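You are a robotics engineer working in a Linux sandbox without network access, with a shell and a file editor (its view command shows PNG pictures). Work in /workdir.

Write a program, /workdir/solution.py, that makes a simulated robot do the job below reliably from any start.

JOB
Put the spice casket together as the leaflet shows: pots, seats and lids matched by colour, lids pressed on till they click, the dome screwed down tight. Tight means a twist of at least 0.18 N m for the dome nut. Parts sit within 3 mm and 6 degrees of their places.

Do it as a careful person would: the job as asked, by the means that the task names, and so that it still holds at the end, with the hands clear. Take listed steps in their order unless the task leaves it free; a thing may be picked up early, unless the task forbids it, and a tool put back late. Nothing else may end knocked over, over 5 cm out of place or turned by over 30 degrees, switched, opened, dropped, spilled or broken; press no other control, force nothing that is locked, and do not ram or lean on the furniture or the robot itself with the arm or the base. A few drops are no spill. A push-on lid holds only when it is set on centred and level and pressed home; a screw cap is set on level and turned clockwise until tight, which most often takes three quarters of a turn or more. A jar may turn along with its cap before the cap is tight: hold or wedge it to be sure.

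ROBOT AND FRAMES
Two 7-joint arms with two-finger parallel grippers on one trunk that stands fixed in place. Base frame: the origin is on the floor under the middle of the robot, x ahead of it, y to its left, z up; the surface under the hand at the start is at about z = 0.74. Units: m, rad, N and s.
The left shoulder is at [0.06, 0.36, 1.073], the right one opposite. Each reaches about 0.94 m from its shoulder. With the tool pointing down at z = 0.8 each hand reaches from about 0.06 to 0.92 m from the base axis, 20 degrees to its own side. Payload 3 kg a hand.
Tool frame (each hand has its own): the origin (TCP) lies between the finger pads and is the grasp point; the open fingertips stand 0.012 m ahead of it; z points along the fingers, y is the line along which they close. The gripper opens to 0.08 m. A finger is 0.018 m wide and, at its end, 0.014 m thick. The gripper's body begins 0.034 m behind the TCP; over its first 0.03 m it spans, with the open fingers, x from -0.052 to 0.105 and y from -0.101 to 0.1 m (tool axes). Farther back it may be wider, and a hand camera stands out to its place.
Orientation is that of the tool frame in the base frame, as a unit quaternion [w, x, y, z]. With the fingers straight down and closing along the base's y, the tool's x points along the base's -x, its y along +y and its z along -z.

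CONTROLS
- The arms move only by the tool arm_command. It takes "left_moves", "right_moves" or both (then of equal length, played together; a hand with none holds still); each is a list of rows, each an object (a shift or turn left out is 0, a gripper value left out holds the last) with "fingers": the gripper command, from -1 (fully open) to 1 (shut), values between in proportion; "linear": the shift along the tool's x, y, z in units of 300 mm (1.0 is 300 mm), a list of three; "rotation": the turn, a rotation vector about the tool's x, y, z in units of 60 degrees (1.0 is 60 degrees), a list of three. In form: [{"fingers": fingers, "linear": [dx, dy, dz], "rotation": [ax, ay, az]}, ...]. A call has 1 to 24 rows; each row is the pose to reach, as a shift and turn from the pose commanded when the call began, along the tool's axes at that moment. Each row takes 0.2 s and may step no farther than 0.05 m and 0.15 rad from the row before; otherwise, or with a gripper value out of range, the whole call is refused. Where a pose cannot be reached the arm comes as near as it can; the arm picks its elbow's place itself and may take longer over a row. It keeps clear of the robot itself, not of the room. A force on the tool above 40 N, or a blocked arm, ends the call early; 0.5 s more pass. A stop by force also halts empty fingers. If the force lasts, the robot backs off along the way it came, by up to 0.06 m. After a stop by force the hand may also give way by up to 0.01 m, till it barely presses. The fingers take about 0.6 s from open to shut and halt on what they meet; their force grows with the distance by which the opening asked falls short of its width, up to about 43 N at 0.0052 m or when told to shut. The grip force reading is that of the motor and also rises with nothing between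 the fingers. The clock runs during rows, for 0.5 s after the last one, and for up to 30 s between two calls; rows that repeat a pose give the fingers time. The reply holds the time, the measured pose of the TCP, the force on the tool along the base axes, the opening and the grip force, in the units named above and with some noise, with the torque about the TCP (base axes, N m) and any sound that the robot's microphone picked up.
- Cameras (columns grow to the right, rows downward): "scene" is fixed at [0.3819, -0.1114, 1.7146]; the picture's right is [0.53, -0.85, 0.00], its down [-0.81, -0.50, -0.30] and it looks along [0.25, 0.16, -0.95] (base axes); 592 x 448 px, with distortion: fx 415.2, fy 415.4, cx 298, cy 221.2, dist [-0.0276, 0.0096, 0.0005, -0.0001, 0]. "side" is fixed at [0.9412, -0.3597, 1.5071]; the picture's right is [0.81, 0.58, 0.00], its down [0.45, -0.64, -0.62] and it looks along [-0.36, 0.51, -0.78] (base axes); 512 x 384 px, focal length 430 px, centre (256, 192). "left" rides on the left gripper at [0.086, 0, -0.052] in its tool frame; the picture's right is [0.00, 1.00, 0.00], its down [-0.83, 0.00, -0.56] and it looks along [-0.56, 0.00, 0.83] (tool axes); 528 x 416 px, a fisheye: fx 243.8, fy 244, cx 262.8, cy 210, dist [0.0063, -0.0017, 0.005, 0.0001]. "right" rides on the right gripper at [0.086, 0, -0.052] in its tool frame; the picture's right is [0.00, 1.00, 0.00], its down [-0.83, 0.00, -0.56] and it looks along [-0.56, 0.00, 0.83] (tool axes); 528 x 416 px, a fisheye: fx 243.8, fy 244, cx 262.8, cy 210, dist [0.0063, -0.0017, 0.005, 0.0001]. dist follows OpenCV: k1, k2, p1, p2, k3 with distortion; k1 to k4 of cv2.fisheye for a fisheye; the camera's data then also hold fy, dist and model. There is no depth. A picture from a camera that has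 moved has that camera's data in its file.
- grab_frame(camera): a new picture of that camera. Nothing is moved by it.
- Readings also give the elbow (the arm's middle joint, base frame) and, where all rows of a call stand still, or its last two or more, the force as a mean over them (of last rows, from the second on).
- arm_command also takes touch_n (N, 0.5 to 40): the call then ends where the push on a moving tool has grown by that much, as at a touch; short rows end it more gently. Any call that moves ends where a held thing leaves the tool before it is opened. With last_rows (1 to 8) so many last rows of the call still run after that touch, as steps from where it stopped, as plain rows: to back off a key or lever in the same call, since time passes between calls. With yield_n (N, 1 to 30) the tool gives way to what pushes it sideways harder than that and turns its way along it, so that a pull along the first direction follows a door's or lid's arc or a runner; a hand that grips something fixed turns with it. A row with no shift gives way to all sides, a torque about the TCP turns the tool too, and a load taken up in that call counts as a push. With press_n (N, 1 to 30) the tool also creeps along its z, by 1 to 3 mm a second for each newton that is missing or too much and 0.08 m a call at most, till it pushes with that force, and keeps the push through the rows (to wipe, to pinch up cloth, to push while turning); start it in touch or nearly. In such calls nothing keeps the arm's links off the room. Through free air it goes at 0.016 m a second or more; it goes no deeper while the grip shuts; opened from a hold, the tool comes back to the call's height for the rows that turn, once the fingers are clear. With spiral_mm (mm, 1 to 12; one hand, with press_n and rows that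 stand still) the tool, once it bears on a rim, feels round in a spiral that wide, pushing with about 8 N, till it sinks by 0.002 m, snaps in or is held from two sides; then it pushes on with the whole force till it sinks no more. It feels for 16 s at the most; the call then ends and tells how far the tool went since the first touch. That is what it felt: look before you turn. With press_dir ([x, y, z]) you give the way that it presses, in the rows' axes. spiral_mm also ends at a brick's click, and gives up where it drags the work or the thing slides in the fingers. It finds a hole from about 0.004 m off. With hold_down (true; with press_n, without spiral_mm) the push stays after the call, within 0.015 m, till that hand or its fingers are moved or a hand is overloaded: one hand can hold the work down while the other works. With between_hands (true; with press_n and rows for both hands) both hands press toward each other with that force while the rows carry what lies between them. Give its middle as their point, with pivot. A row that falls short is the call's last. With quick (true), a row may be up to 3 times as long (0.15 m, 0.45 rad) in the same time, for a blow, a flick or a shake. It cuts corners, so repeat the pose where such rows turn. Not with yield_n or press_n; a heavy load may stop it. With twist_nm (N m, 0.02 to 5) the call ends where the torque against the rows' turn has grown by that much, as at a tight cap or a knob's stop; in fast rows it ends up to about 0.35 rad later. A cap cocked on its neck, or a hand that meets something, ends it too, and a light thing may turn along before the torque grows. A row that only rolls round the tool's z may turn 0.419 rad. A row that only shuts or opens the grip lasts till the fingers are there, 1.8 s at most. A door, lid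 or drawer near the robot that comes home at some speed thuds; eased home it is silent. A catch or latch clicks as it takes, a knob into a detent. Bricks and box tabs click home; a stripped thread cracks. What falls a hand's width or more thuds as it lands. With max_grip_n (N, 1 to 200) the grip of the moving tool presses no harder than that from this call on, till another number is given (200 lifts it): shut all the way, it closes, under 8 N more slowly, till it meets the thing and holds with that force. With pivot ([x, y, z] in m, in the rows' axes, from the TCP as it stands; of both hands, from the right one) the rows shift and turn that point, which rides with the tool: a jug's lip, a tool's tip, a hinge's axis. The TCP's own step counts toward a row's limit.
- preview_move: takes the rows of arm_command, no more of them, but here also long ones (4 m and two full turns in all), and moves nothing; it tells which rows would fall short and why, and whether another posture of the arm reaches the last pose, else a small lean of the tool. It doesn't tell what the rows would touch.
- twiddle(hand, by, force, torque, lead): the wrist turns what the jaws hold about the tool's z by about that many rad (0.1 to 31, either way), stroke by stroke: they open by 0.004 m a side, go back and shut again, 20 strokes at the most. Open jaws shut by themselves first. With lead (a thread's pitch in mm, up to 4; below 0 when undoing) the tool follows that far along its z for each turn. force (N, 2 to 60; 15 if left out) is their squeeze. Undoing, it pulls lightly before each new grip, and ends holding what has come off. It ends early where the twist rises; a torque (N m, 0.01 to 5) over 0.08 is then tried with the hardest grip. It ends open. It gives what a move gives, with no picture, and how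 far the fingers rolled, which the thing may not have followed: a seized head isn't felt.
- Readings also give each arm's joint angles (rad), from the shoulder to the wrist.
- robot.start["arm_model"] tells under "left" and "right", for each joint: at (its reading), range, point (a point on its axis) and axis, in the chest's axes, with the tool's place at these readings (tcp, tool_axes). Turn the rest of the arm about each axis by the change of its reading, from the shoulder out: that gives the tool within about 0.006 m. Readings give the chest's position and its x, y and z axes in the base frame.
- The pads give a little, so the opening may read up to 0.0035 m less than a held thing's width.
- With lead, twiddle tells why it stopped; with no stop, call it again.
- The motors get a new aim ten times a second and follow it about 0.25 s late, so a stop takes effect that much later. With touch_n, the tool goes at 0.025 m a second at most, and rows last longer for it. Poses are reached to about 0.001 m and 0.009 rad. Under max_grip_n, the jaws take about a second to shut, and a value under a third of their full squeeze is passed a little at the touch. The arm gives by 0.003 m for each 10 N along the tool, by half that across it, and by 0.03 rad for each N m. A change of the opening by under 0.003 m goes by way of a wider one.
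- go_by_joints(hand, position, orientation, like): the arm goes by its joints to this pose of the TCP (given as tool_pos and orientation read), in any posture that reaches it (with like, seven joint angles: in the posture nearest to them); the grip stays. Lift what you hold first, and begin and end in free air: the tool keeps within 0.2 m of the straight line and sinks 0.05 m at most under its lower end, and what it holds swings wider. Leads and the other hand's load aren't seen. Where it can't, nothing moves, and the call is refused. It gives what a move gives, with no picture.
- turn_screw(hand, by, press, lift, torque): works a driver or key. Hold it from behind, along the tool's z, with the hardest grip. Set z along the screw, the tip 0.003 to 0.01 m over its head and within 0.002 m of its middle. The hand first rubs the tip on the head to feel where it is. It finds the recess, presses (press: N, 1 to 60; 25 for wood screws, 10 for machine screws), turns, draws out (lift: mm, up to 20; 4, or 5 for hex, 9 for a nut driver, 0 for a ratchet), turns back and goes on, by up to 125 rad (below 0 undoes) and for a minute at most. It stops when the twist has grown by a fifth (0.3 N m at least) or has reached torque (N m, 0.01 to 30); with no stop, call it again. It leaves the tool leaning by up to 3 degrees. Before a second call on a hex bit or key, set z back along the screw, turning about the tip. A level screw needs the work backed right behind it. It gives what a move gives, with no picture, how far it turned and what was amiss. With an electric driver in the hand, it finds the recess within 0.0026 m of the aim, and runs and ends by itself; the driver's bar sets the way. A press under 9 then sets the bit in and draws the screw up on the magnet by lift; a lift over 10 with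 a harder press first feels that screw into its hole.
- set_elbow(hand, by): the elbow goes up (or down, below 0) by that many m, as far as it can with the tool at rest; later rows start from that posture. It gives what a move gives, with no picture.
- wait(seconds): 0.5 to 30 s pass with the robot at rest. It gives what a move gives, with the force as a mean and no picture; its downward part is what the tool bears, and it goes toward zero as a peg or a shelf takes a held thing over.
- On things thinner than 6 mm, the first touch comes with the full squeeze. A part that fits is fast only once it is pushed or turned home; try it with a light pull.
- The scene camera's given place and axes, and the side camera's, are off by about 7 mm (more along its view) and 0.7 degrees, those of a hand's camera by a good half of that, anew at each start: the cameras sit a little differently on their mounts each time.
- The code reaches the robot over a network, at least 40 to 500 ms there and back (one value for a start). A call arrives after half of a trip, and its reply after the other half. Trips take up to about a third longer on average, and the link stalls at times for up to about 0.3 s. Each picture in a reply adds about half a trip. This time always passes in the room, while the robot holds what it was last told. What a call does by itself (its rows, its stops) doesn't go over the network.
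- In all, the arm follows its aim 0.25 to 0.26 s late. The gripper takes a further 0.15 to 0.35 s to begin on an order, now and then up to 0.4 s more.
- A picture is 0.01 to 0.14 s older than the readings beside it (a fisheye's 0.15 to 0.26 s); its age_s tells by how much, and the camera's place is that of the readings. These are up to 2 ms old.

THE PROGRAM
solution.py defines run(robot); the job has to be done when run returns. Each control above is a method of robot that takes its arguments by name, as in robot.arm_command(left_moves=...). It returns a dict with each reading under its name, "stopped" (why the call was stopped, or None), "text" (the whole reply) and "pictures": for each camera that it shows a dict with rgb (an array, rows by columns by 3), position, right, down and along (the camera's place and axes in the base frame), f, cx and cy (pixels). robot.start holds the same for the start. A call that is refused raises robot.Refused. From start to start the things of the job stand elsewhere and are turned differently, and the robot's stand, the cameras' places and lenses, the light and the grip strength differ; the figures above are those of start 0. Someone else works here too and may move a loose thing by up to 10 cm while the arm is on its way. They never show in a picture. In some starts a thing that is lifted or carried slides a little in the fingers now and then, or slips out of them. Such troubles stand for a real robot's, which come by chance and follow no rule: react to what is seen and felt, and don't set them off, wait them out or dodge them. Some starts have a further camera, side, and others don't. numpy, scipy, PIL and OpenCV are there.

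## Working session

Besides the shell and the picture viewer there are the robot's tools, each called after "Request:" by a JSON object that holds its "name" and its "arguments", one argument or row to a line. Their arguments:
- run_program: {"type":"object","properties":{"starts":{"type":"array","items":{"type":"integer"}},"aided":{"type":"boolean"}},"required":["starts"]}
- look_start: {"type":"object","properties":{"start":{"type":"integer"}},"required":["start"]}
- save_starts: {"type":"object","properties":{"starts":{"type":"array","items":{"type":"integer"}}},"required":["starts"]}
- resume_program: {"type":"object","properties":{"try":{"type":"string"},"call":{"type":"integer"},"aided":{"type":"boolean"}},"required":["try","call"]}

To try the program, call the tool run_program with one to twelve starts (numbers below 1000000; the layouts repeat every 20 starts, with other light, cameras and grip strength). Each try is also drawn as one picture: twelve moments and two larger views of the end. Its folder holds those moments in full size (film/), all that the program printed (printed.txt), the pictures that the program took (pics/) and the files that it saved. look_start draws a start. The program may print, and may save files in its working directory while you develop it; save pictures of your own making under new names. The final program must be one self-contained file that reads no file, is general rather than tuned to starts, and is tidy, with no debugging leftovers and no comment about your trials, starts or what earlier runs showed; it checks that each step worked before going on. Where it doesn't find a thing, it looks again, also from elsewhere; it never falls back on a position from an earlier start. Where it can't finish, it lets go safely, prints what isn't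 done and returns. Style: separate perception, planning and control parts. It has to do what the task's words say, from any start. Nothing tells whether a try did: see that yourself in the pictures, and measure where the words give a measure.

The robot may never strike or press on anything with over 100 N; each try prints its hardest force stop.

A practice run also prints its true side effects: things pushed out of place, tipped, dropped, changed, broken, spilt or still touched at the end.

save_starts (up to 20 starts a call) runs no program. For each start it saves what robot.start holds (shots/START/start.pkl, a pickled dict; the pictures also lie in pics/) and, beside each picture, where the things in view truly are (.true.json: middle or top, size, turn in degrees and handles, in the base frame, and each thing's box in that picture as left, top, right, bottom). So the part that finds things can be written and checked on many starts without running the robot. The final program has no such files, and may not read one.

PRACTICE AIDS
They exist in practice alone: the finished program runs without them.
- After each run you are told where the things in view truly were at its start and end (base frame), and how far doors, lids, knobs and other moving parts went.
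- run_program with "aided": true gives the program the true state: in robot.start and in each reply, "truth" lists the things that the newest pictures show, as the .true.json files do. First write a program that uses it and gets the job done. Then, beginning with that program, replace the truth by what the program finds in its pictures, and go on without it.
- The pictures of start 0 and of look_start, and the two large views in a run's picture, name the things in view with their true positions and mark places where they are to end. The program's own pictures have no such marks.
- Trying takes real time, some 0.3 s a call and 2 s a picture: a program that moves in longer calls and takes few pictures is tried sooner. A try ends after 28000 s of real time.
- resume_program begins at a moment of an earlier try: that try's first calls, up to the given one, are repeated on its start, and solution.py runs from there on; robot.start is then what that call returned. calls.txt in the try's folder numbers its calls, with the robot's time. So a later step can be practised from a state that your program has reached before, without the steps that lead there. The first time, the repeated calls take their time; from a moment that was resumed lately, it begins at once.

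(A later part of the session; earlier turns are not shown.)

```bash
cd /workdir; cat src/a_head.py src/b_see.py
```

```text
"""Assemble the spice casket: pots into their seats, lids onto the pots, dome on, nut tight.

The file has four parts: the shapes of the kit and the hand, perception, planning and control.
Lengths are in metres and angles in radians unless a name or a comment says otherwise.
"""
import copy
from dataclasses import dataclass
from itertools import chain
from typing import NamedTuple

import cv2
import numpy as np
from scipy import ndimage
from scipy.spatial import cKDTree
from scipy.spatial.transform import Rotation

# ======================================================================================
# Geometry: helpers, the kit's shapes and the hand's shape
# ======================================================================================

UP = np.array([0.0, 0.0, 1.0])
WOOD, BOARD, BRASS, RED, GREEN, BLUE, WHITE, GREY, MIRROR = range(9)
COLOURS = {"red": RED, "green": GREEN, "blue": BLUE, "white": WHITE}


def unit(v):
    v = np.asarray(v, float)
    return v / (np.linalg.norm(v, axis=-1, keepdims=True) + 1e-12)


def turn(rotation_vector):
    return Rotation.from_rotvec(rotation_vector).as_matrix()


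def rotvec(matrix):
    return Rotation.from_matrix(matrix).as_rotvec()


def unwound(matrices):
    """Rotation vectors for a path of rotations; they go on growing past half a turn."""
    quats = Rotation.from_matrix(matrices).as_quat(canonical=True)
    quats[1:] *= np.cumprod(np.sign((quats[1:] * quats[:-1]).sum(1)))[:, None]
    return unit(quats[:, :3]) * 2 * np.arctan2(np.linalg.norm(quats[:, :3], axis=1), quats[:, 3])[:, None]


def swing(a, b):
    """The shortest rotation that takes direction a to direction b."""
    normal = np.cross(a, b)
    sine = np.linalg.norm(normal)
    if sine < 1e-9:
        normal = np.cross(a, np.eye(3)[np.argmin(np.abs(a))])
    return turn(unit(normal) * np.arctan2(sine, a @ b))


def angle_between(a, b):
    return np.arccos(np.clip(a @ b, -1, 1))


def heading(angle):
    """The level unit vector (or vectors) at this angle from the base's x."""
    return np.stack([np.cos(angle), np.sin(angle), np.zeros_like(angle, float)], -1)


def bearing(v):
    return np.arctan2(v[..., 1], v[..., 0])


def wrap(angle):
    return (angle + np.pi) % (2 * np.pi) - np.pi


def ramp(x, zero, one):
    return np.clip((x - zero) / (one - zero), 0, 1)


def level_grid(low, high, step):
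    x, y = np.meshgrid(np.arange(low[0], high[0], step), np.arange(low[1], high[1], step), indexing="ij")
    return np.stack([x, y, np.zeros_like(x)], -1)


class Piece:
    """A surface of revolution; each row is (radius mm, height mm, material up to the next row)."""

    def __init__(self, rows):
        rows = np.array(rows, float)
        self.r, self.z = rows[:, 0] / 1000, rows[:, 1] / 1000
        self.material = rows[:-1, 2].astype(int)
        self.offset = np.zeros(3)
        self.middle = UP * (self.z.min() + self.z.max()) / 2
        self.extent = np.hypot(self.r, self.z - self.middle[2]).max()

    def shifted(self, offset):
        piece = copy.copy(self)
        piece.offset, piece.middle = self.offset + offset, self.middle + offset
        return piece


def pot_piece(paint):
    return Piece([(0, 0.3, BRASS), (21.8, 0.3, BRASS), (21.8, 9.8, paint), (21.8, 27.7, BRASS), (22, 38, BRASS),
                  (19.3, 38, BRASS), (19.3, 2, BRASS), (0, 2, BRASS)])


def lid_piece(paint):
    return Piece([(0, 0.7, BRASS), (18.4, 0.7, BRASS), (19, 6.3, BRASS), (22, 6.3, BRASS), (22, 7.8, BRASS),
                  (20, 8.4, paint), (5.7, 9.3, MIRROR), (6.8, 20.3, BRASS), (4.4, 22.2, BRASS), (0, 23, BRASS)])


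def seat_piece(paint):
    return Piece([(25, 4.6, paint), (25.4, 12.1, paint), (23, 12.1, paint), (23, 5, paint), (0, 5, paint)])


DISH_PIECE = Piece([(0, 0.8, BRASS), (76.6, 0.8, BRASS), (77, 10.2, BRASS), (70, 10.2, BRASS), (69.8, 21.5, BRASS),
                    (67.5, 22, BRASS), (67.5, 4.6, BRASS), (0, 4.6, BRASS)])
POST_PIECE = Piece([(3.9, 4.6, MIRROR), (3.9, 100, GREY), (3.9, 109, GREY), (3, 110, GREY), (0, 110, GREY)])
DOME_PIECE = Piece([(72, 0.4, BRASS), (76.8, 0.4, BRASS), (76.8, 3, GREY), (75, 38.7, GREY), (70.3, 50.8, GREY),
                    (58.2, 61.2, GREY), (41.5, 67.5, GREY), (14.3, 71.6, BRASS), (13.3, 87, BRASS), (15, 87.2, BRASS),
                    (15.1, 89, BRASS), (5, 89, MIRROR), (5, 72, MIRROR)])
NUT_PIECE = Piece([(0, 0.2, BRASS), (9.4, 0.2, BRASS), (10, 3, BRASS), (13.9, 5.8, BRASS), (13.6, 18.3, BRASS),
                   (3, 24, BRASS), (3.9, 26.2, BRASS), (0, 30, BRASS)])

SEAT_ANGLE = {"red": 0.0, "green": np.pi / 2, "blue": np.pi, "white": -np.pi / 2}
SEAT_CIRCLE = 0.040
SEAT_FLOOR = 0.005      # a seated pot's foot over the dish's foot
LID_HOME = 0.032        # a home lid's foot over its pot's foot
DOME_HOME = 0.0105      # the seated dome's foot over the dish's foot
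POST_TOP = 0.110
NUT_HOME = 0.0997       # the tight nut's foot over the dish's foot
THREAD_PITCH = 0.00125
THREAD_ANGLE = 38.0     # from the top of the thread to the tight nut
BOARD_THICKNESS = 0.012
BOARD_RIM = 0.005       # the wooden rim round the board's blue top
TABLE = 0.74            # each arm's heights are shifted so that the table, as it sees it, lies here

POTS, LIDS = ([f"{colour} {kind}" for colour in COLOURS] for kind in ("pot", "lid"))
STEPS = [POTS, LIDS, ["dome"], ["nut"]]
PARTS = ["dish", "dome", *POTS, *LIDS, "nut"]


def seat_offset(colour):
    return SEAT_CIRCLE * heading(SEAT_ANGLE[colour])


def home_offset(name):
    """Where a part's foot belongs, in the dish's frame."""
    colour, _, kind = name.rpartition(" ")
    height = {"pot": SEAT_FLOOR, "lid": SEAT_FLOOR + LID_HOME, "dome": DOME_HOME, "nut": NUT_HOME, "post": 0}[kind]
    return UP * height + (seat_offset(colour) if colour else 0)


def pieces_of(kind, colour):
    if kind == "dish":
        return [DISH_PIECE, POST_PIECE] + [seat_piece(COLOURS[c]).shifted(seat_offset(c)) for c in COLOURS]
    if kind in ("pot", "lid"):
        return [(pot_piece if kind == "pot" else lid_piece)(COLOURS[colour])]
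    return [{"dome": DOME_PIECE, "nut": NUT_PIECE, "post": POST_PIECE}[kind]]


class Thing:
    """A part of the kit at a pose: `foot` is the middle of its underside, `axes` its frame."""

    def __init__(self, name, foot=(0, 0, 0), axes=np.eye(3)):
        self.name = name
        self.colour, _, self.kind = name.rpartition(" ")
        self.pieces = pieces_of(self.kind, self.colour)
        self.radius = max(p.r.max() for p in self.pieces)
        self.height = max(p.z.max() for p in self.pieces)
        self.foot, self.axes = np.array(foot, float), axes
        self.covered = False    # true of the dish once the dome is on it
        self.support = 0.0      # the share of its outline that the pictures bore out
        self.span = 0.0         # its width between the fingers, while it is held

    def at(self, foot, axes=None):
        moved = copy.copy(self)
        moved.foot, moved.axes = np.array(foot, float), self.axes if axes is None else axes
        return moved

    def centred(self, middle, axes):
        return self.at(middle - axes[:, 2] * self.height / 2, axes)

    def point(self, local):
        return self.foot + np.asarray(local) @ self.axes.T

    @property
    def axis(self):
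        return self.axes[:, 2]

    @property
    def middle(self):
        return self.foot + self.axis * self.height / 2

    @property
    def tilt(self):
        return angle_between(self.axis, UP)

    def upright(self, foot):
        return self.at(foot, swing(self.axis, UP) @ self.axes)

    def surface(self, step=0.004):
        """Points spread over the whole surface."""
        points = []
        for piece in self.pieces:
            along = np.r_[0, np.cumsum(np.hypot(np.diff(piece.r), np.diff(piece.z)))]
            for s in np.union1d(along, np.arange(0, along[-1], step)):
                r, z = np.interp(s, along, piece.r), np.interp(s, along, piece.z)
                ring = heading(np.linspace(0, 2 * np.pi, 2 + int(2 * np.pi * r / step), endpoint=False))
                points.append(piece.offset + r * ring + z * UP)
        return self.point(np.vstack(points))


class Pose(NamedTuple):
    """A pose of a tool, or an array of them. A `grip` is a held thing, given in the tool's frame."""
    place: np.ndarray
    axes: np.ndarray

    def raised(self, height):
        return Pose(self.place + UP * height, self.axes)

    def shifted(self, local):
        return Pose(self.place + self.axes @ np.asarray(local, float), self.axes)

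    def turned(self, rotation, pivot):
        return Pose(pivot + rotation @ (self.place - pivot), rotation @ self.axes)

    def grip_on(self, thing):
        return thing.at((thing.foot - self.place) @ self.axes, self.axes.T @ thing.axes)

    def carrying(self, grip):
        return grip.at(self.place + self.axes @ grip.foot, self.axes @ grip.axes)

    def each(self):
        return [Pose(*pose) for pose in zip(*self)]


def hand_axes(yaw, pitch):
    """Fingers down and camera toward the robot, then pitched (camera down) and turned about the vertical."""
    return turn(np.multiply.outer(yaw, UP)) @ turn([0, -pitch, 0]) @ np.diag([-1.0, 1.0, -1.0])


CAMERA_PLACE = np.array([0.086, 0.0, -0.052])      # in the tool's frame
CAMERA_ALONG = unit([-0.5627, 0.0, 0.8266])
FULL_OPENING = 0.08


def finger_boxes(opening):
    """Both fingers as boxes (lowest corner, highest corner) in the tool's frame."""
    half = opening / 2
    one = [((-0.009, half, -0.012), (0.009, half + 0.0145, 0.012)),
           ((-0.010, half + 0.008, -0.021), (0.010, half + 0.023, -0.010)),
           ((-0.011, half + 0.014, -0.036), (0.011, half + 0.030, -0.019))]
    other = [((lo[0], -hi[1], lo[2]), (hi[0], -lo[1], hi[2])) for lo, hi in one]
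    return np.array(one + other)


BODY_BOXES = np.array([((-0.021, -0.102, -0.060), (0.021, 0.102, -0.034)),      # palm
                       ((-0.032, -0.102, -0.105), (0.032, 0.102, -0.055)),
                       ((-0.053, -0.017, -0.085), (-0.028, 0.017, -0.044)),     # plug box
                       ((0.025, -0.008, -0.103), (0.085, 0.008, -0.075)),       # camera stalk
                       ((0.074, -0.018, -0.090), (0.110, 0.018, -0.048)),       # camera
                       ((-0.060, -0.060, -0.270), (0.060, 0.060, -0.100))])     # wrist


# ======================================================================================
# Perception
# ======================================================================================

class View:
    """One picture of a hand's fisheye camera, with its pose and its maps of materials."""

    def __init__(self, picture, tool_pose, opening):
        self.rgb = np.asarray(picture["rgb"])
        u, _, vt = np.linalg.svd(np.column_stack([picture["right"], picture["down"], picture["along"]]))
        self.given_place, self.given_axes = np.array(picture["position"], float), u @ vt
        self.place, self.axes = self.given_place, self.given_axes
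        self.focal = np.array([picture["f"], picture.get("fy", picture["f"])])
        self.centre = np.array([picture["cx"], picture["cy"]])
        self.bend = np.r_[np.asarray(picture["dist"], float)[3::-1], 1.0]
        self.given_pose = self.tool_pose = tool_pose
        self.opening = opening
        self.open = self._open_pixels()
        self.maps = None

    def develop(self, calibration):
        """Correct the camera's pose and sort the pixels into materials."""
        self.place = self.given_place + self.given_axes @ calibration.mount[:3]
        self.axes = self.given_axes @ turn(calibration.mount[3:])
        self.place, self.tool_pose = self.place - UP * calibration.rise, self.given_pose.raised(-calibration.rise)
        self.open = self._open_pixels()
        self.maps = material_maps(self.rgb, calibration.board_rgb)
        return self

    def _image_radius(self, angle):
        return angle * np.polyval(self.bend, angle * angle)

    def project(self, points):
        q = (points - self.place) @ self.axes
        r = np.hypot(q[..., 0], q[..., 1]) + 1e-12
        scale = self._image_radius(np.minimum(np.arctan2(r, q[..., 2]), 1.6)) / r
        return q[..., :2] * scale[..., None] * self.focal + self.centre

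    def camera_rays(self, pixels):
        m = (pixels - self.centre) / self.focal
        r = np.hypot(m[..., 0], m[..., 1]) + 1e-12
        angle = r
        for _ in range(6):
            angle = angle * r / self._image_radius(angle)
        return np.concatenate([m * (np.sin(angle) / r)[..., None], np.cos(angle)[..., None]], -1)

    def _open_pixels(self):
        """The pixels that show the room: inside the lens's circle and not covered by the hand."""
        mask = np.zeros(self.rgb.shape[:2], np.uint8)
        cv2.circle(mask, tuple(int(c) for c in self.centre), int(1.1 * self.focal[0]), 1, -1)
        mask[:3] = mask[-3:] = mask[:, :3] = mask[:, -3:] = 0
        place, axes = self.tool_pose
        lattice = np.stack(np.meshgrid(*[np.linspace(0, 1, 4)] * 3), -1).reshape(-1, 3)
        palm = [((-0.021, y, -0.07), (0.023, y + 0.026, -0.033)) for y in np.arange(-0.104, 0.1, 0.026)]
        for lo, hi in np.r_[finger_boxes(self.opening), palm]:
            pixels = self.project(place + (lo + lattice * (hi - lo)) @ axes.T)
            cv2.fillConvexPoly(mask, cv2.convexHull(pixels.round().astype(np.int32)), 0)
        return cv2.erode(mask, np.ones((5, 5), np.uint8)) > 0

    @staticmethod
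    def pick(image, pixels):
        """An image's values at the pixels nearest to these places."""
        return image[np.clip(pixels[..., 1] + 0.5, 0, image.shape[0] - 1).astype(int),
                     np.clip(pixels[..., 0] + 0.5, 0, image.shape[1] - 1).astype(int)]

    def shows(self, pixels):
        return self.pick(self.open, pixels)

    def materials(self, pixels):
        """How much each pixel looks like each material, from 0 to 1."""
        return self.pick(self.maps, pixels) / np.float32(255)

    @staticmethod
    def along(image, pixels):
        """An image's values at a two-dimensional array of places between the pixels."""
        pixels = pixels.astype(np.float32)
        return cv2.remap(image, pixels[..., 0], pixels[..., 1], cv2.INTER_LINEAR).astype(np.float32)


def material_maps(rgb, board_rgb):
    """Sort pixels by hue and saturation; the blue board's colour stands for the light and the camera."""
    level = np.log(rgb / board_rgb + 0.1).astype(np.float32)
    redness, blueness = level[..., 0] - level[..., 1] - 0.155, level[..., 2] - level[..., 1] + 0.19
    light = level.mean(-1)
    hue, saturation = np.degrees(np.arctan2(blueness, redness)), np.hypot(redness, blueness)

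    def near(red, blue, inner, outer):
        return ramp(np.hypot(redness - red, blueness - blue), outer, inner)

    def vivid(middle, spread, weak, strong):
        return ramp(np.abs((hue - middle + 180) % 360 - 180), spread + 12, spread - 12) * ramp(saturation, weak, strong)

    maps = {WOOD: near(0.175, -0.24, 0.06, 0.12) * ramp(light, -0.55, -0.35),
            BOARD: near(-0.155, 0.19, 0.06, 0.13) * ramp(light, -0.8, -0.55),
            BRASS: vivid(-72, 36, 0.36, 0.62),
            RED: vivid(3, 38, 0.25, 0.7),
            GREEN: vivid(-145, 38, 0.15, 0.55),
            BLUE: vivid(125, 50, 0.29, 0.55),
            WHITE: near(0, 0, 0.07, 0.2) * ramp(light, -0.5, -0.15),
            GREY: near(0.03, -0.05, 0.1, 0.22),
            MIRROR: np.zeros_like(light)}
    return (255 * np.stack([maps[m] for m in sorted(maps)], -1)).astype(np.uint8)


def board_colour(views):
    """The board's colour in this camera: of the two commonest tints, wood and board, the bluer one."""
    pixels = np.vstack([v.rgb[v.open][::5] for v in views]).astype(float)
    level = np.log(pixels + 8)
    tint = level[:, [0, 2]] - level[:, [1]]
    edges = np.arange(-1, 1.001, 0.01)
    counts = ndimage.gaussian_filter(np.histogram2d(*tint.T, bins=(edges, edges))[0], 2.5)
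    with_wood = counts * np.roll(counts, (-33, 43), (0, 1))
    peak = edges[list(np.unravel_index(with_wood.argmax(), counts.shape))]
    return np.median(pixels[np.linalg.norm(tint - peak, axis=1) < 0.06], 0)


# ---------------------------------------------------------------- camera mount from the pictures

def keypoints(view):
    grey = cv2.createCLAHE(2.0, (4, 4)).apply(cv2.cvtColor(view.rgb, cv2.COLOR_RGB2GRAY))
    sift = cv2.SIFT_create(1500, contrastThreshold=0.015, enable_precise_upscale=True)
    points, words = sift.detectAndCompute(grey, view.open.astype(np.uint8))
    return view.camera_rays(np.array([k.pt for k in points])), np.sqrt(words / (words.sum(1, keepdims=True) + 1e-6))


def match_features(views):
    """For each feature that two pictures share: the pictures' numbers and its ray in each camera."""
    found = [keypoints(v) for v in views]
    matches = []
    for i, (rays_i, words_i) in enumerate(found):
        for j, (rays_j, words_j) in enumerate(found[:i]):
            likeness = words_i @ words_j.T
            best = likeness.argmax(1)
            distance = np.sqrt(np.maximum(2 - 2 * np.partition(likeness, -2, axis=1)[:, -2:], 0))
            sure = (distance[:, 1] < 0.82 * distance[:, 0]) & (likeness.argmax(0)[best] == np.arange(len(best)))
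            matches.append((np.full(sure.sum(), i), np.full(sure.sum(), j), rays_i[sure], rays_j[best[sure]]))
    return [np.concatenate(column) for column in zip(*matches)]


@dataclass
class Calibration:
    mount: np.ndarray       # the camera's shift and turn on its mount, in its own axes
    rise: float             # how much higher than TABLE this arm finds the table
    board_rgb: np.ndarray


def calibrate(views):
    """Find the mount that makes rays to the same features meet; each picture gets a little slack."""
    i, j, rays_i, rays_j = match_features(views)
    given_axes, given_places = np.array([v.given_axes for v in views]), np.array([v.given_place for v in views])
    stiffness = np.r_[np.full(6, 0.01), np.tile(np.repeat([1.5e-4, 3e-4], 3), len(views))] ** -2.0
    unknown, each = np.zeros(len(stiffness)), np.arange(len(i))
    for gate in (20, 12, 8, 5, 3, 2, 1.5, 1.2, 1, 1, 1):
        errors = unknown[:6] + unknown[6:].reshape(-1, 6)
        axes = given_axes @ turn(errors[:, 3:])
        places = given_places + np.einsum("nij,nj->ni", given_axes, errors[:, :3])
        a, b = np.einsum("nij,nj->ni", axes[i], rays_i), np.einsum("nij,nj->ni", axes[j], rays_j)
        base, normal, cosine = places[j] - places[i], np.cross(a, b), (a * b).sum(1)
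        to_pixels = views[0].focal[0] / np.sqrt((np.cross(a, base) ** 2 + np.cross(b, base) ** 2).sum(1))
        miss = (normal * base).sum(1) * to_pixels
        depth = ((base * a).sum(1) - cosine * (base * b).sum(1)) / (1 - cosine ** 2 + 1e-9)
        points = places[i] + a * depth[:, None]
        good = (np.abs(miss) < gate) & (depth > 0.08) & (depth < 1) & (points[:, 2] > TABLE - 0.15)
        slope = np.zeros((len(i), len(views), 2, 3))
        slope[each, i] = np.stack([-normal, np.cross(a, np.cross(b, base))], 1) @ axes[i]
        slope[each, j] = np.stack([normal, np.cross(b, np.cross(base, a))], 1) @ axes[j]
        slope = np.c_[slope.sum(1).reshape(-1, 6), slope.reshape(len(i), -1)] * to_pixels[:, None]
        weight = good / (1 + (3 * miss / gate) ** 2) / 0.4 ** 2
        unknown -= np.linalg.solve((slope.T * weight) @ slope + np.diag(stiffness),
                                   (slope.T * weight) @ miss + stiffness * unknown)
    heights = np.sort(points[good & (cosine < 0.97), 2])
    crowd = np.searchsorted(heights, heights + 0.003) - np.arange(len(heights))
    table = np.median(heights[crowd.argmax():crowd.argmax() + crowd.max()])
    return Calibration(unknown[:6], table - TABLE, board_colour(views))


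# ---------------------------------------------------------------- fitting a shape to the pictures

def cast(things, origin, rays):
    """The distance to the first surface that each ray meets, and its material (-1 for none)."""
    depth, material = np.full(len(rays), np.inf), np.full(len(rays), -1)
    for thing in things:
        local_origin, local_rays = (origin - thing.foot) @ thing.axes, rays @ thing.axes
        for piece in thing.pieces:
            to_middle = piece.middle - local_origin
            near = np.flatnonzero((local_rays @ to_middle) ** 2 > to_middle @ to_middle - 1.01 * piece.extent ** 2)
            if not len(near):
                continue
            (x, y, z), (dx, dy, dz) = local_origin - piece.offset, local_rays[near].T[:, :, None]
            dr, dh = np.diff(piece.r), np.diff(piece.z)
            # Along a segment, at the fraction s, the ray's point lies at (px + s qx, py + s qy).
            t0, t1 = (piece.z[:-1] - z) / (dz + 1e-12), dh / (dz + 1e-12)
            px, py, qx, qy = x + t0 * dx, y + t0 * dy, t1 * dx, t1 * dy
            a, b = qx * qx + qy * qy - dr * dr, px * qx + py * qy - piece.r[:-1] * dr
            with np.errstate(invalid="ignore", divide="ignore"):
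                root = np.sqrt(b * b - a * (px * px + py * py - piece.r[:-1] ** 2))
                s = np.stack([(-b - root) / a, (-b + root) / a])
            t = t0 + s * t1
            t = np.where((s >= 0) & (s <= 1) & (t > 0), t, np.inf).min(0)
            segment, first = t.argmin(1), t.min(1)
            closer = first < depth[near]
            depth[near[closer]], material[near[closer]] = first[closer], piece.material[segment[closer]]
    return depth, material


def contour_points(thing, eye, spacing):
    """Points and tangents on the thing's circles and on its silhouette lines as seen from `eye`."""
    points, tangents = [], []
    for piece in thing.pieces:
        for r, z in zip(piece.r, piece.z):
            count = min(int(2 * np.pi * r / spacing), 60)
            ring = heading(np.linspace(0, 2 * np.pi, count, endpoint=False) + 0.1)
            points.append(piece.offset + r * ring + z * UP)
            tangents.append(ring[:, [1, 0, 2]] * [-1, 1, 0])
        local_eye = (eye - thing.foot) @ thing.axes - piece.offset
        for r, z, dr, dz in zip(piece.r, piece.z, np.diff(piece.r), np.diff(piece.z)):
            cosine = (r + dr / dz * (local_eye[2] - z)) / np.hypot(*local_eye[:2]) if dz else 1
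            count = min(int(np.hypot(dr, dz) / spacing + 0.5), 12)
            if abs(cosine) < 1 and count:
                s = (np.arange(count)[:, None] + 0.5) / count
                for side in heading(bearing(local_eye) + np.arccos(cosine) * np.array([-1, 1])):
                    points.append(piece.offset + (r + s * dr) * side + (z + s * dz) * UP)
                    tangents.append(np.tile(dr * side + dz * UP, (count, 1)))
    return thing.point(np.vstack(points)), np.vstack(tangents) @ thing.axes.T


def match_edges(thing, view, others, search):
    """Find the thing's visible borders between materials in a picture, within `search` pixels.

    Returns each border point, its normal (pixels per metre), how far along the normal the picture
    shows that border (pixels), and how clear it is there (0 to 1).
    """
    pixel = np.linalg.norm(thing.middle - view.place) / view.focal[0]
    points, tangents = contour_points(thing, view.place, 3.5 * pixel)
    shown = view.shows(view.project(points))
    sight = points[shown] - view.place
    distance = np.linalg.norm(sight, axis=1)
    across = unit(np.cross(sight, tangents[shown])) * distance[:, None] / view.focal[0]

    def both_sides(things, pixels):
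        rays = unit(np.vstack([sight - pixels * across, sight + pixels * across]))
        return (result.reshape(2, -1) for result in cast(things, view.place, rays))

    depth, material = both_sides([thing], 0.01)
    border = (material[0] != material[1]) & (depth.min(0) > distance - 0.002)
    sight, distance, across = sight[border], distance[border], across[border]
    (own_depth, own), (other_depth, other) = both_sides([thing], 1.4), both_sides(others, 1.4)
    material = np.where(own_depth < other_depth, own, other)
    border = ((material[0] != material[1]) & (other_depth.min(0) > distance - 0.001)
              & ((material >= 0) & (material != MIRROR)).any(0))
    points, across, material = view.place + sight[border], across[border], material[:, border]
    if not len(points):
        return np.zeros((0, 3)), np.zeros((0, 3)), np.zeros(0), np.zeros(0)

    offsets = np.arange(-search - 3, search + 3.25, 0.5)
    middle = view.project(points)
    lines = middle[:, None] + offsets[:, None] * (view.project(points + across) - middle)[:, None]
    maps, each = view.along(view.maps, lines) / 255, np.arange(len(points))
    side = maps[each, :, material[1]] - maps[each, :, material[0]]
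    step = (side[:, 9:-3] - side[:, 3:-9]) * view.shows(lines[:, 9:-3]) * view.shows(lines[:, 3:-9])
    best = (step * np.exp(-0.7 * (offsets[6:-6] / search) ** 2)).argmax(1)
    clarity = np.clip(step[each, best], 0, 1)

    # The border lies halfway between the colours on its two sides.
    window = best[:, None] + 6 + np.arange(-4, 5)
    colours = view.along(view.rgb, lines)[each[:, None], window]
    colours -= 0.7 * colours.mean(-1, keepdims=True)
    change = colours[:, -2:].mean(1) - colours[:, :2].mean(1)
    rise = np.maximum(np.einsum("nkc,nc->nk", np.diff(colours, axis=1), change), 1e-6) ** 2
    shift = (rise * (offsets[window[:, :-1]] + 0.25)).sum(1) / rise.sum(1)
    return points, across / (across ** 2).sum(1, keepdims=True), shift, clarity


def patches(thing, view, others):
    """Points that fill the thing's picture and a margin round it, and its material at each (-1 beside it)."""
    sight = thing.middle - view.place
    disc = level_grid((-1, -1), (1.01, 1.01), 1 / 8).reshape(-1, 3)
    disc = disc[np.linalg.norm(disc, axis=1) <= 1] * (np.hypot(thing.radius, thing.height / 2) + 0.006)
    rays = unit(sight + disc @ swing(UP, unit(sight)).T)
    depth, material = cast([thing], view.place, rays)
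    depth = np.where(material < 0, np.linalg.norm(sight), depth)
    seen = (cast(others, view.place, rays)[0] > depth) & (material != MIRROR)
    return view.place + rays[seen] * depth[seen, None], material[seen]


def wrong_colour(thing, views, others):
    """Whether the pictures clearly show another paint than the thing's own where its paint should be."""
    paint, amounts = COLOURS[thing.colour], 0
    for view in views:
        points, material = patches(thing, view, others)
        pixels = view.project(points[material == paint])
        amounts += view.materials(pixels[view.shows(pixels)]).sum(0)
    return amounts[list(COLOURS.values())].max() > 2 * amounts[paint] + 8


FREE = np.array([0.02, 0.02, 0.01, 0.4, 0.4, 0.4])
STANDING = np.array([0.02, 0.02, 1e-6, 1e-6, 1e-6, 0.4])
IN_PLACE = np.array([0.001, 0.001, 1e-6, 1e-6, 1e-6, 1e-6])
IN_HAND = np.array([0.003, 0.0003, 0.003, 0.01, 0.1, 0.01])


def fit(thing, views, others=(), freedom=FREE, frame=np.eye(3), searches=(7, 4, 2.5, 2.5)):
    """Move the thing until its borders lie on those in the pictures.

    `freedom` says how far it may be expected to shift along and turn about the axes of `frame`.
    """
    others = [o for o in others if o.name != thing.name]
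    moved = np.zeros(6)
    for search in searches:
        points, normals, shift, clarity = map(np.concatenate, zip(*(match_edges(thing, v, others, search)
                                                                    for v in views)))
        slope = np.c_[normals @ frame, np.cross(points - thing.middle, normals) @ frame]
        step = np.zeros(6)
        for scale in np.geomspace(search, max(0.5, search / 5), 6):
            weight = ramp(clarity, 0.15, 0.6) / (1 + ((shift - slope @ step) / scale) ** 2) ** 2
            step = np.linalg.solve((slope.T * weight) @ slope + np.diag(freedom ** -2.0),
                                   (slope.T * weight) @ shift - moved / freedom ** 2)
        moved += step
        thing = thing.centred(thing.middle + frame @ step[:3], turn(frame @ step[3:]) @ thing.axes)
        thing.support = np.sum((clarity > 0.3) & (np.abs(shift - slope @ step) < 1.2)) / (len(shift) + 10)
    if thing.colour and wrong_colour(thing, views, others):
        thing.support = 0.0
    return thing
```

```bash
cd /workdir; cat src/b_sef.py src/b_seg.py
```

```text
# ---------------------------------------------------------------- finding things

def votes(views, points):
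    """How much the pictures agree that each point shows each material."""
    total, count = 0, 1e-3
    for view in views:
        pixels = view.project(points)
        weight = (view.shows(pixels) / ((points - view.place) ** 2).sum(-1))[..., None].astype(np.float32)
        total, count = total + weight * view.materials(pixels), count + weight
    return total / count


@dataclass
class Board:
    centre: np.ndarray
    axes: np.ndarray
    half: np.ndarray

    def depth(self, points):
        """How far inside the board's edge the points lie, seen from above; below 0 outside."""
        return (self.half - np.abs((points - self.centre) @ self.axes)[..., :2]).min(-1)

    def floor(self, points):
        return TABLE + BOARD_THICKNESS * (self.depth(points) > 0)

    def on_floor(self, points):
        return points + UP * (self.floor(points) - points[..., 2])[..., None]

    def surroundings(self, margin, step):
        """A grid of points on the board and on the table round it."""
        return self.on_floor(self.centre + level_grid(-self.half - margin, self.half + margin, step) @ self.axes.T)


def find_board(views):
    grid = level_grid((0.25, -0.7), (1.1, 0.8), 0.003) + UP * (TABLE + BOARD_THICKNESS)
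    blue = ndimage.binary_opening(votes(views, grid)[..., BOARD] > 0.4, iterations=3)
    patches, count = ndimage.label(blue)
    sizes = np.bincount(patches.ravel(), minlength=2)[1:]
    if sizes.max() * 0.003 ** 2 < 0.05:
        return None
    centre, size, degrees = cv2.minAreaRect(grid[patches == sizes.argmax() + 1][:, :2].astype(np.float32))
    return Board(np.r_[centre, TABLE], turn(UP * np.radians(degrees)), np.array(size) / 2 + BOARD_RIM)


def signs_of(thing):
    """What gives a thing away from afar: (material, its height, how widely it is spread)."""
    if thing.kind == "dome" or thing.covered:
        return [(BRASS, 0.080 + DOME_HOME * thing.covered, 0.009), (GREY, 0.040, 0.040)]
    if thing.kind == "dish":
        return [(material, 0.010, 0.040) for material in [BRASS, *COLOURS.values()]]
    materials = [BRASS] if thing.kind == "nut" else [BRASS, COLOURS[thing.colour]]
    return [(material, thing.height / 2, 0.6 * thing.radius) for material in materials]


def likely_spots(thing, views, others, board, count):
    step = 0.005
    grid = board.surroundings(0.22, step)
    shares = {height: votes(views, grid + UP * height) for _, height, _ in signs_of(thing)}
    vacant = np.ones(grid.shape[:2], bool)
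    for other in others:
        vacant &= np.linalg.norm((grid - other.middle)[..., :2], axis=-1) > other.radius + 0.004
    score = np.prod([ndimage.gaussian_filter(shares[height][..., material] * vacant, spread / step)
                     for material, height, spread in signs_of(thing)], 0)
    bare = votes(views, grid)[..., [WOOD, BOARD]].sum(-1)
    score *= (0.02 + ndimage.gaussian_filter(np.where(vacant, bare, 0.5), 1.5 * thing.radius / step)) ** 2
    peaks = vacant & (score == ndimage.maximum_filter(score, 7)) & (score > 0.03 * score.max())
    return grid[peaks][np.argsort(-score[peaks])[:count]]


def spots_in_dish(thing, views, dish, count):
    """Places in and over the dish where the thing's paint shows and nothing known accounts for it."""
    step, paint = 0.005, COLOURS[thing.colour]
    grid = dish.foot + level_grid((-0.09, -0.09), (0.091, 0.091), step)[:, :, None] + np.outer(np.arange(2, 17), UP * step)
    total, seen = 0, 1
    for view in views:
        pixels, sight = view.project(grid), grid - view.place
        depth, material = (a.reshape(grid.shape[:3]) for a in cast([dish], view.place, unit(sight).reshape(-1, 3)))
        telling = view.shows(pixels) & (depth > np.linalg.norm(sight, axis=-1)) & (material != paint)
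        total, seen = total + telling * view.materials(pixels)[..., paint], seen + telling
    score = ndimage.gaussian_filter((total / seen) ** 2, 0.4 * thing.radius / step, mode="constant")
    peaks = (score == ndimage.maximum_filter(score, 5)) & (score > 0.1 * score.max())
    return grid[peaks][np.argsort(-score[peaks])[:count]]


def likeness(thing, view, others, shifts):
    """How well the picture shows the thing's patches of material, for each of these shifts of it."""
    points, material = patches(thing, view, others)
    pixels = view.project(points + shifts[:, None])
    maps, shown = view.materials(pixels), view.shows(pixels)
    own = [m for m in np.unique(material) if m >= 0]
    beside = 1 - (maps[..., own].max(-1, initial=0) + maps[..., COLOURS.get(thing.colour, BRASS)]) / 2
    value = np.where(material < 0, beside, maps[:, np.arange(len(material)), material])
    return sum(((value * shown)[:, material == m].sum(1) + 0.6) / (shown[:, material == m].sum(1) + 2)
               for m in np.unique(material)) / max(len(np.unique(material)), 1) + np.zeros(len(shifts))


def tilted(degrees):
    """Attitudes that lean by each of these angles, in ten directions where that makes a difference."""
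    return [turn(heading(way) * np.radians(tilt))
            for tilt in degrees for way in (np.arange(0, 2 * np.pi, np.pi / 5) if tilt % 180 else [0.0])]


def attitudes(thing, toppled):
    """The ways in which a thing may stand or lie on the floor."""
    if thing.kind == "dish" and not thing.covered:
        return [turn(UP * yaw) for yaw in np.arange(0, 2 * np.pi, np.pi / 8)]
    if not toppled or thing.kind == "dish":
        return [np.eye(3)]
    return tilted({"dome": (0, 20), "pot": (0, 30, 90, 180), "lid": (0, 30, 135), "nut": (0, 30, 90)}[thing.kind])


def best_views(thing, views, count):
    """The nearest pictures that show the thing."""
    points = thing.surface(thing.radius)
    worth = [view.shows(view.project(points)).mean() ** 2 / np.linalg.norm(view.place - thing.middle) for view in views]
    return [views[i] for i in np.argsort(worth)[::-1][:count]]


def best_match(guesses, shifts, views, others, count):
    """Shift each guess to where it looks likeliest, and fit the best few. The match may be poor."""
    scored = []
    for guess in guesses:
        score = np.mean([likeness(guess, view, others, shifts) for view in best_views(guess, views, 4)], 0)
        scored.append((score.max(), guess.at(guess.foot + shifts[score.argmax()])))
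    found = [fit(guess, best_views(guess, views, 6), others, searches=(7, 7, 4, 2.5, 2.5))
             for _, guess in sorted(scored, key=lambda pair: -pair[0])[:count]]
    return max(found, key=lambda thing: thing.support, default=None)


def search_floor(thing, views, others, board, toppled):
    """Look for the thing all over the board and round it."""
    reach = min(thing.radius, 0.024)
    shifts = level_grid((-reach, -reach), (reach + 1e-6, reach + 1e-6), reach / 6).reshape(-1, 3)
    spots = likely_spots(thing, views, others, board, 2 if thing.kind == "dish" else 5)
    guesses = [thing.centred(spot, axes) for spot in spots for axes in attitudes(thing, toppled)]
    guesses = [guess.at(guess.foot + UP * (guess.middle - guess.surface(0.02))[:, 2].max()) for guess in guesses]
    return best_match(guesses, shifts, views, others, 4 if toppled else 2)


def search_dish(thing, views, others, dish):
    """Look for a pot or a lid that has fallen into the dish."""
    shifts = (level_grid((-0.015, -0.015), (0.016, 0.016), 0.005)[:, :, None] + np.outer(np.arange(-2, 3), UP * 0.005))
    guesses = [thing.centred(spot, axes) for spot in spots_in_dish(thing, views, dish, 2)
               for axes in tilted((0, 30, 60, 90) if thing.kind == "pot" else (0, 30, 60, 90, 130))]
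    return best_match(guesses, shifts.reshape(-1, 3), views, others, 6)


def find_clutter(views, things, board):
    """Points on whatever else stands about: the space through which no picture shows the floor."""
    step = 0.007
    grid = board.surroundings(0.26, step)
    sights = []
    for view in views:
        bare = cv2.blur(view.maps[..., WOOD] + view.maps[..., BOARD], (3, 3)) > 130
        free_to = np.where(bare, 9, 0).astype(np.float32)
        for thing in things:
            cover = np.zeros(bare.shape, np.uint8)
            cv2.fillConvexPoly(cover, cv2.convexHull(view.project(thing.surface(0.01)).round().astype(np.int32)), 1)
            behind = np.linalg.norm(thing.middle - view.place) + np.hypot(thing.radius, thing.height / 2) + 0.005
            free_to = np.maximum(free_to, cv2.dilate(cover, np.ones((7, 7), np.uint8)) * np.float32(behind))
        sights.append(free_to * view.open)
    heights = np.arange(0.012, 0.11, step)
    solid = np.zeros((*grid.shape[:2], len(heights)), bool)
    standing = np.ones(grid.shape[:2], bool)
    for k, height in enumerate(heights):
        points = grid[standing] + UP * height
        seen_through = sum(view.pick(free_to, view.project(points)) > np.linalg.norm(points - view.place, axis=1)
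                           for view, free_to in zip(views, sights))
        standing[standing] = seen_through < 2
        solid[..., k] = standing
    skin = solid & ~ndimage.binary_erosion(np.pad(solid, ((1, 1), (1, 1), (1, 0)), "edge"))[1:-1, 1:-1, 1:]
    i, j, k = np.nonzero(skin)
    return grid[i, j] + UP * heights[k, None]


# ---------------------------------------------------------------- what is where

FOUND = 0.5     # the support from which a fit counts as a sighting


def right_way_round(pot, views):
    """A pot has the same outline from both ends; only at the open one does a rim stand out from the inside."""
    rings = np.multiply.outer([0.0155, 0.0165, 0.0195, 0.0205], heading(np.arange(0, 2 * np.pi, np.pi / 24)))
    evidence = 0
    for view in views:
        sight = view.place - pot.middle
        facing = unit(sight) @ pot.axis
        pixels = view.project(pot.point(rings + UP * pot.height * (facing > 0)))
        shown = view.shows(pixels).all(0)
        if abs(facing) > 0.4 and np.linalg.norm(sight) < 0.3 and shown.mean() > 0.5:
            level = np.log(view.along(view.rgb, pixels).mean(-1) + 10)[:, shown]
            contrast = np.median(np.abs(level[2:].max(0) - level[:2].mean(0)))
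            evidence += np.sign(facing) * np.clip(np.log(contrast / 0.075 + 1e-6), -1, 1)
    return pot if evidence >= 0 else pot.at(pot.point(UP * pot.height), pot.axes * [1, -1, -1])


def in_plain_view(thing, views, others):
    points = thing.surface(thing.radius / 2)
    for view in views:
        distance = np.linalg.norm(points - view.place, axis=1)
        unhidden = cast(others, view.place, unit(points - view.place))[0] > distance
        if distance.mean() < 0.3 and (unhidden & view.shows(view.project(points))).mean() > 0.8:
            return True
    return False


class Scene:
    """All that is known about the table."""

    def __init__(self, board):
        self.board = board
        self.loose = {}                     # the dish and the loose parts whose places are known
        self.last_dish = None               # the dish as last seen, even when it is missing
        self.fitted = []                    # the names of the parts that are in the casket
        self.held = None                    # the part in the hand, as last seen
        self.clutter = np.zeros((0, 3))

    def home_of(self, name):
        dish = self.loose["dish"]
        return Thing(name, dish.point(home_offset(name)), dish.axes)

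    def shape(self, name, without=None):
        """A loose thing where it was last seen; the dish comes with all that is fitted into it."""
        thing = copy.copy(self.loose.get(name) or Thing(name))
        if name == "dish":
            thing.pieces = pieces_of("dish", "") + [Thing(part).pieces[0].shifted(home_offset(part))
                                                    for part in self.fitted if part != without]
            thing.covered = "dome" in self.fitted
        return thing

    def others(self, name):
        known = [self.shape(other, without=name) for other in self.loose if other != name]
        return known + ([self.held] if self.held and self.held.name != name else [])

    def missing(self):
        return [name for name in PARTS if name not in [*self.loose, *self.fitted, self.held and self.held.name]]

    def due(self):
        """The parts that are left of the first step that is not done."""
        return next(filter(None, ([name for name in step if name not in self.fitted] for step in STEPS)), [])

    def over_dish(self, thing):
        """Whether a part lies in or on the dish."""
        dish = self.loose.get("dish")
        return bool(dish) and thing.kind != "dish" and np.hypot(*(thing.middle - dish.foot)[:2]) < dish.radius

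    def at_home(self, thing):
        """Whether a part sits in its place in the casket, though perhaps not yet pressed or screwed home."""
        if not self.over_dish(thing):
            return False
        offset = thing.foot - self.home_of(thing.name).foot
        return thing.tilt < 0.1 and np.hypot(*offset[:2]) < 0.0028 and offset[2] < 0.004 + 0.006 * (thing.kind == "nut")

    def measure(self, thing, views):
        """Fit the thing afresh; it is taken to stand level, or in its place, unless the pictures say otherwise."""
        others = self.others(thing.name)
        lying = tilted([90]) if thing.kind == "nut" else []     # the nut is almost a ball
        starts = [thing] + [thing.centred(thing.middle, axes) for axes in lying]
        free = max((fit(start, views, others) for start in starts), key=lambda match: match.support)
        start = free if free.support > FOUND else thing
        if self.over_dish(start):
            level = self.regard_fitted(thing.name, views)
        else:
            floor = TABLE + BOARD_THICKNESS * (self.board.depth(start.middle) > -thing.radius / 2)
            level = fit(start.upright([*start.middle[:2], floor]), views, others, STANDING)
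        best = level if level.support > free.support - (0.1 if free.tilt < 0.3 else 0.03) else free
        return right_way_round(best, views) if thing.kind == "pot" else best

    def observe(self, views, closely=None):
        """Check each known thing in new pictures, measure the one named `closely`, and look for the missing."""
        self.last_dish = self.loose.get("dish", self.last_dish)
        for name in list(self.loose):
            thing, others = self.shape(name), self.others(name)
            if name == closely:
                self.loose[name] = self.measure(thing, views)
                unmoved = np.linalg.norm(self.loose[name].middle - thing.middle) < 0.003
                gone = self.loose[name].support < (0.7 * FOUND if unmoved else FOUND)
            else:
                gone = (in_plain_view(thing, views, others)
                        and fit(thing, views, others, FREE / 5, searches=(6, 3, 2.5)).support < 0.6 * FOUND)
            if gone:
                del self.loose[name]
        for thorough in (False, True):
            for name in self.missing():
                self._search(name, views, thorough)

    def _search(self, name, views, thorough):
        thing, others = self.shape(name), self.others(name)
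        matches = [search_floor(thing, views, others, self.board, toppled=thorough)]
        if thorough and "dish" in self.loose:
            if name in self.due():
                matches.append(self.regard_fitted(name, best_views(self.home_of(name), views, 4)))
            if thing.colour:
                matches.append(search_dish(thing, views, others, self.shape("dish")))
        found = max(filter(None, matches), key=lambda match: match.support, default=None)
        if found and found.support > FOUND:
            if name == "dome" and self.last_dish and np.linalg.norm(found.middle - self.last_dish.middle) < found.radius:
                self.loose.setdefault("dish", self.last_dish)      # it is hidden, not gone
            self.loose[name] = self.measure(found, best_views(found, views, 6))
            apart = np.linalg.norm((self.clutter - found.middle)[:, :2], axis=1)
            self.clutter = self.clutter[apart > found.radius + 0.005]

    def unfit(self, name):
        """Count a part of the casket as loose again, where it is."""
        self.fitted.remove(name)
        self.loose[name] = self.home_of(name)

    def regard_grip(self, view, grip):
        """The grip as a picture shows it. The part can have slid or swung; changes of a millimetre are noise."""
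        pose, others = view.tool_pose, self.others(grip.name)
        held = pose.carrying(grip)
        seen = fit(held, [view], others, IN_HAND, pose.axes, (12, 7, 4, 2.5, 2.5))
        change = np.linalg.norm(seen.point([[0, 0, 0], UP * seen.height]) - held.point([[0, 0, 0], UP * held.height]), axis=1)
        share = ramp(change.max(), 0.0015, 0.0035) * (seen.support > 0.6 * FOUND)
        self.held = seen.at(held.foot + share * (seen.foot - held.foot), turn(share * rotvec(seen.axes @ held.axes.T)) @ held.axes)
        return pose.grip_on(self.held)

    def regard_fitted(self, name, views):
        """A part of the casket as the pictures show it, starting from where it belongs."""
        home, heights = self.home_of(name), [0.0]
        if name == "nut":       # its outline is much like that of the dome's collar, but it hides the post's tip
            tip = self.loose["dish"].point(UP * POST_TOP)
            heights = [0.0, 0.004, 0.008] if votes(views, tip)[BRASS] > 0.5 else []
        found = [fit(home.at(home.foot + UP * height), views, self.others(name), IN_PLACE, searches=(4, 2.5, 2.5))
                 for height in heights]
        return max(found, key=lambda thing: thing.support, default=home)

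    def in_place(self, name, views):
        seen = self.regard_fitted(name, views)
        return seen.support > 0.6 * FOUND and self.at_home(seen)

    def obstacles(self, without=None):
        """Points on everything that the hand has to keep off."""
        edge = self.board.surroundings(0, 0.004).reshape(-1, 3)
        edge = edge[self.board.depth(edge) < 0.004] * [1, 1, 0] + UP * (TABLE + BOARD_THICKNESS)
        return np.vstack([self.clutter, edge] + [self.shape(name).surface() for name in self.loose if name != without])
```

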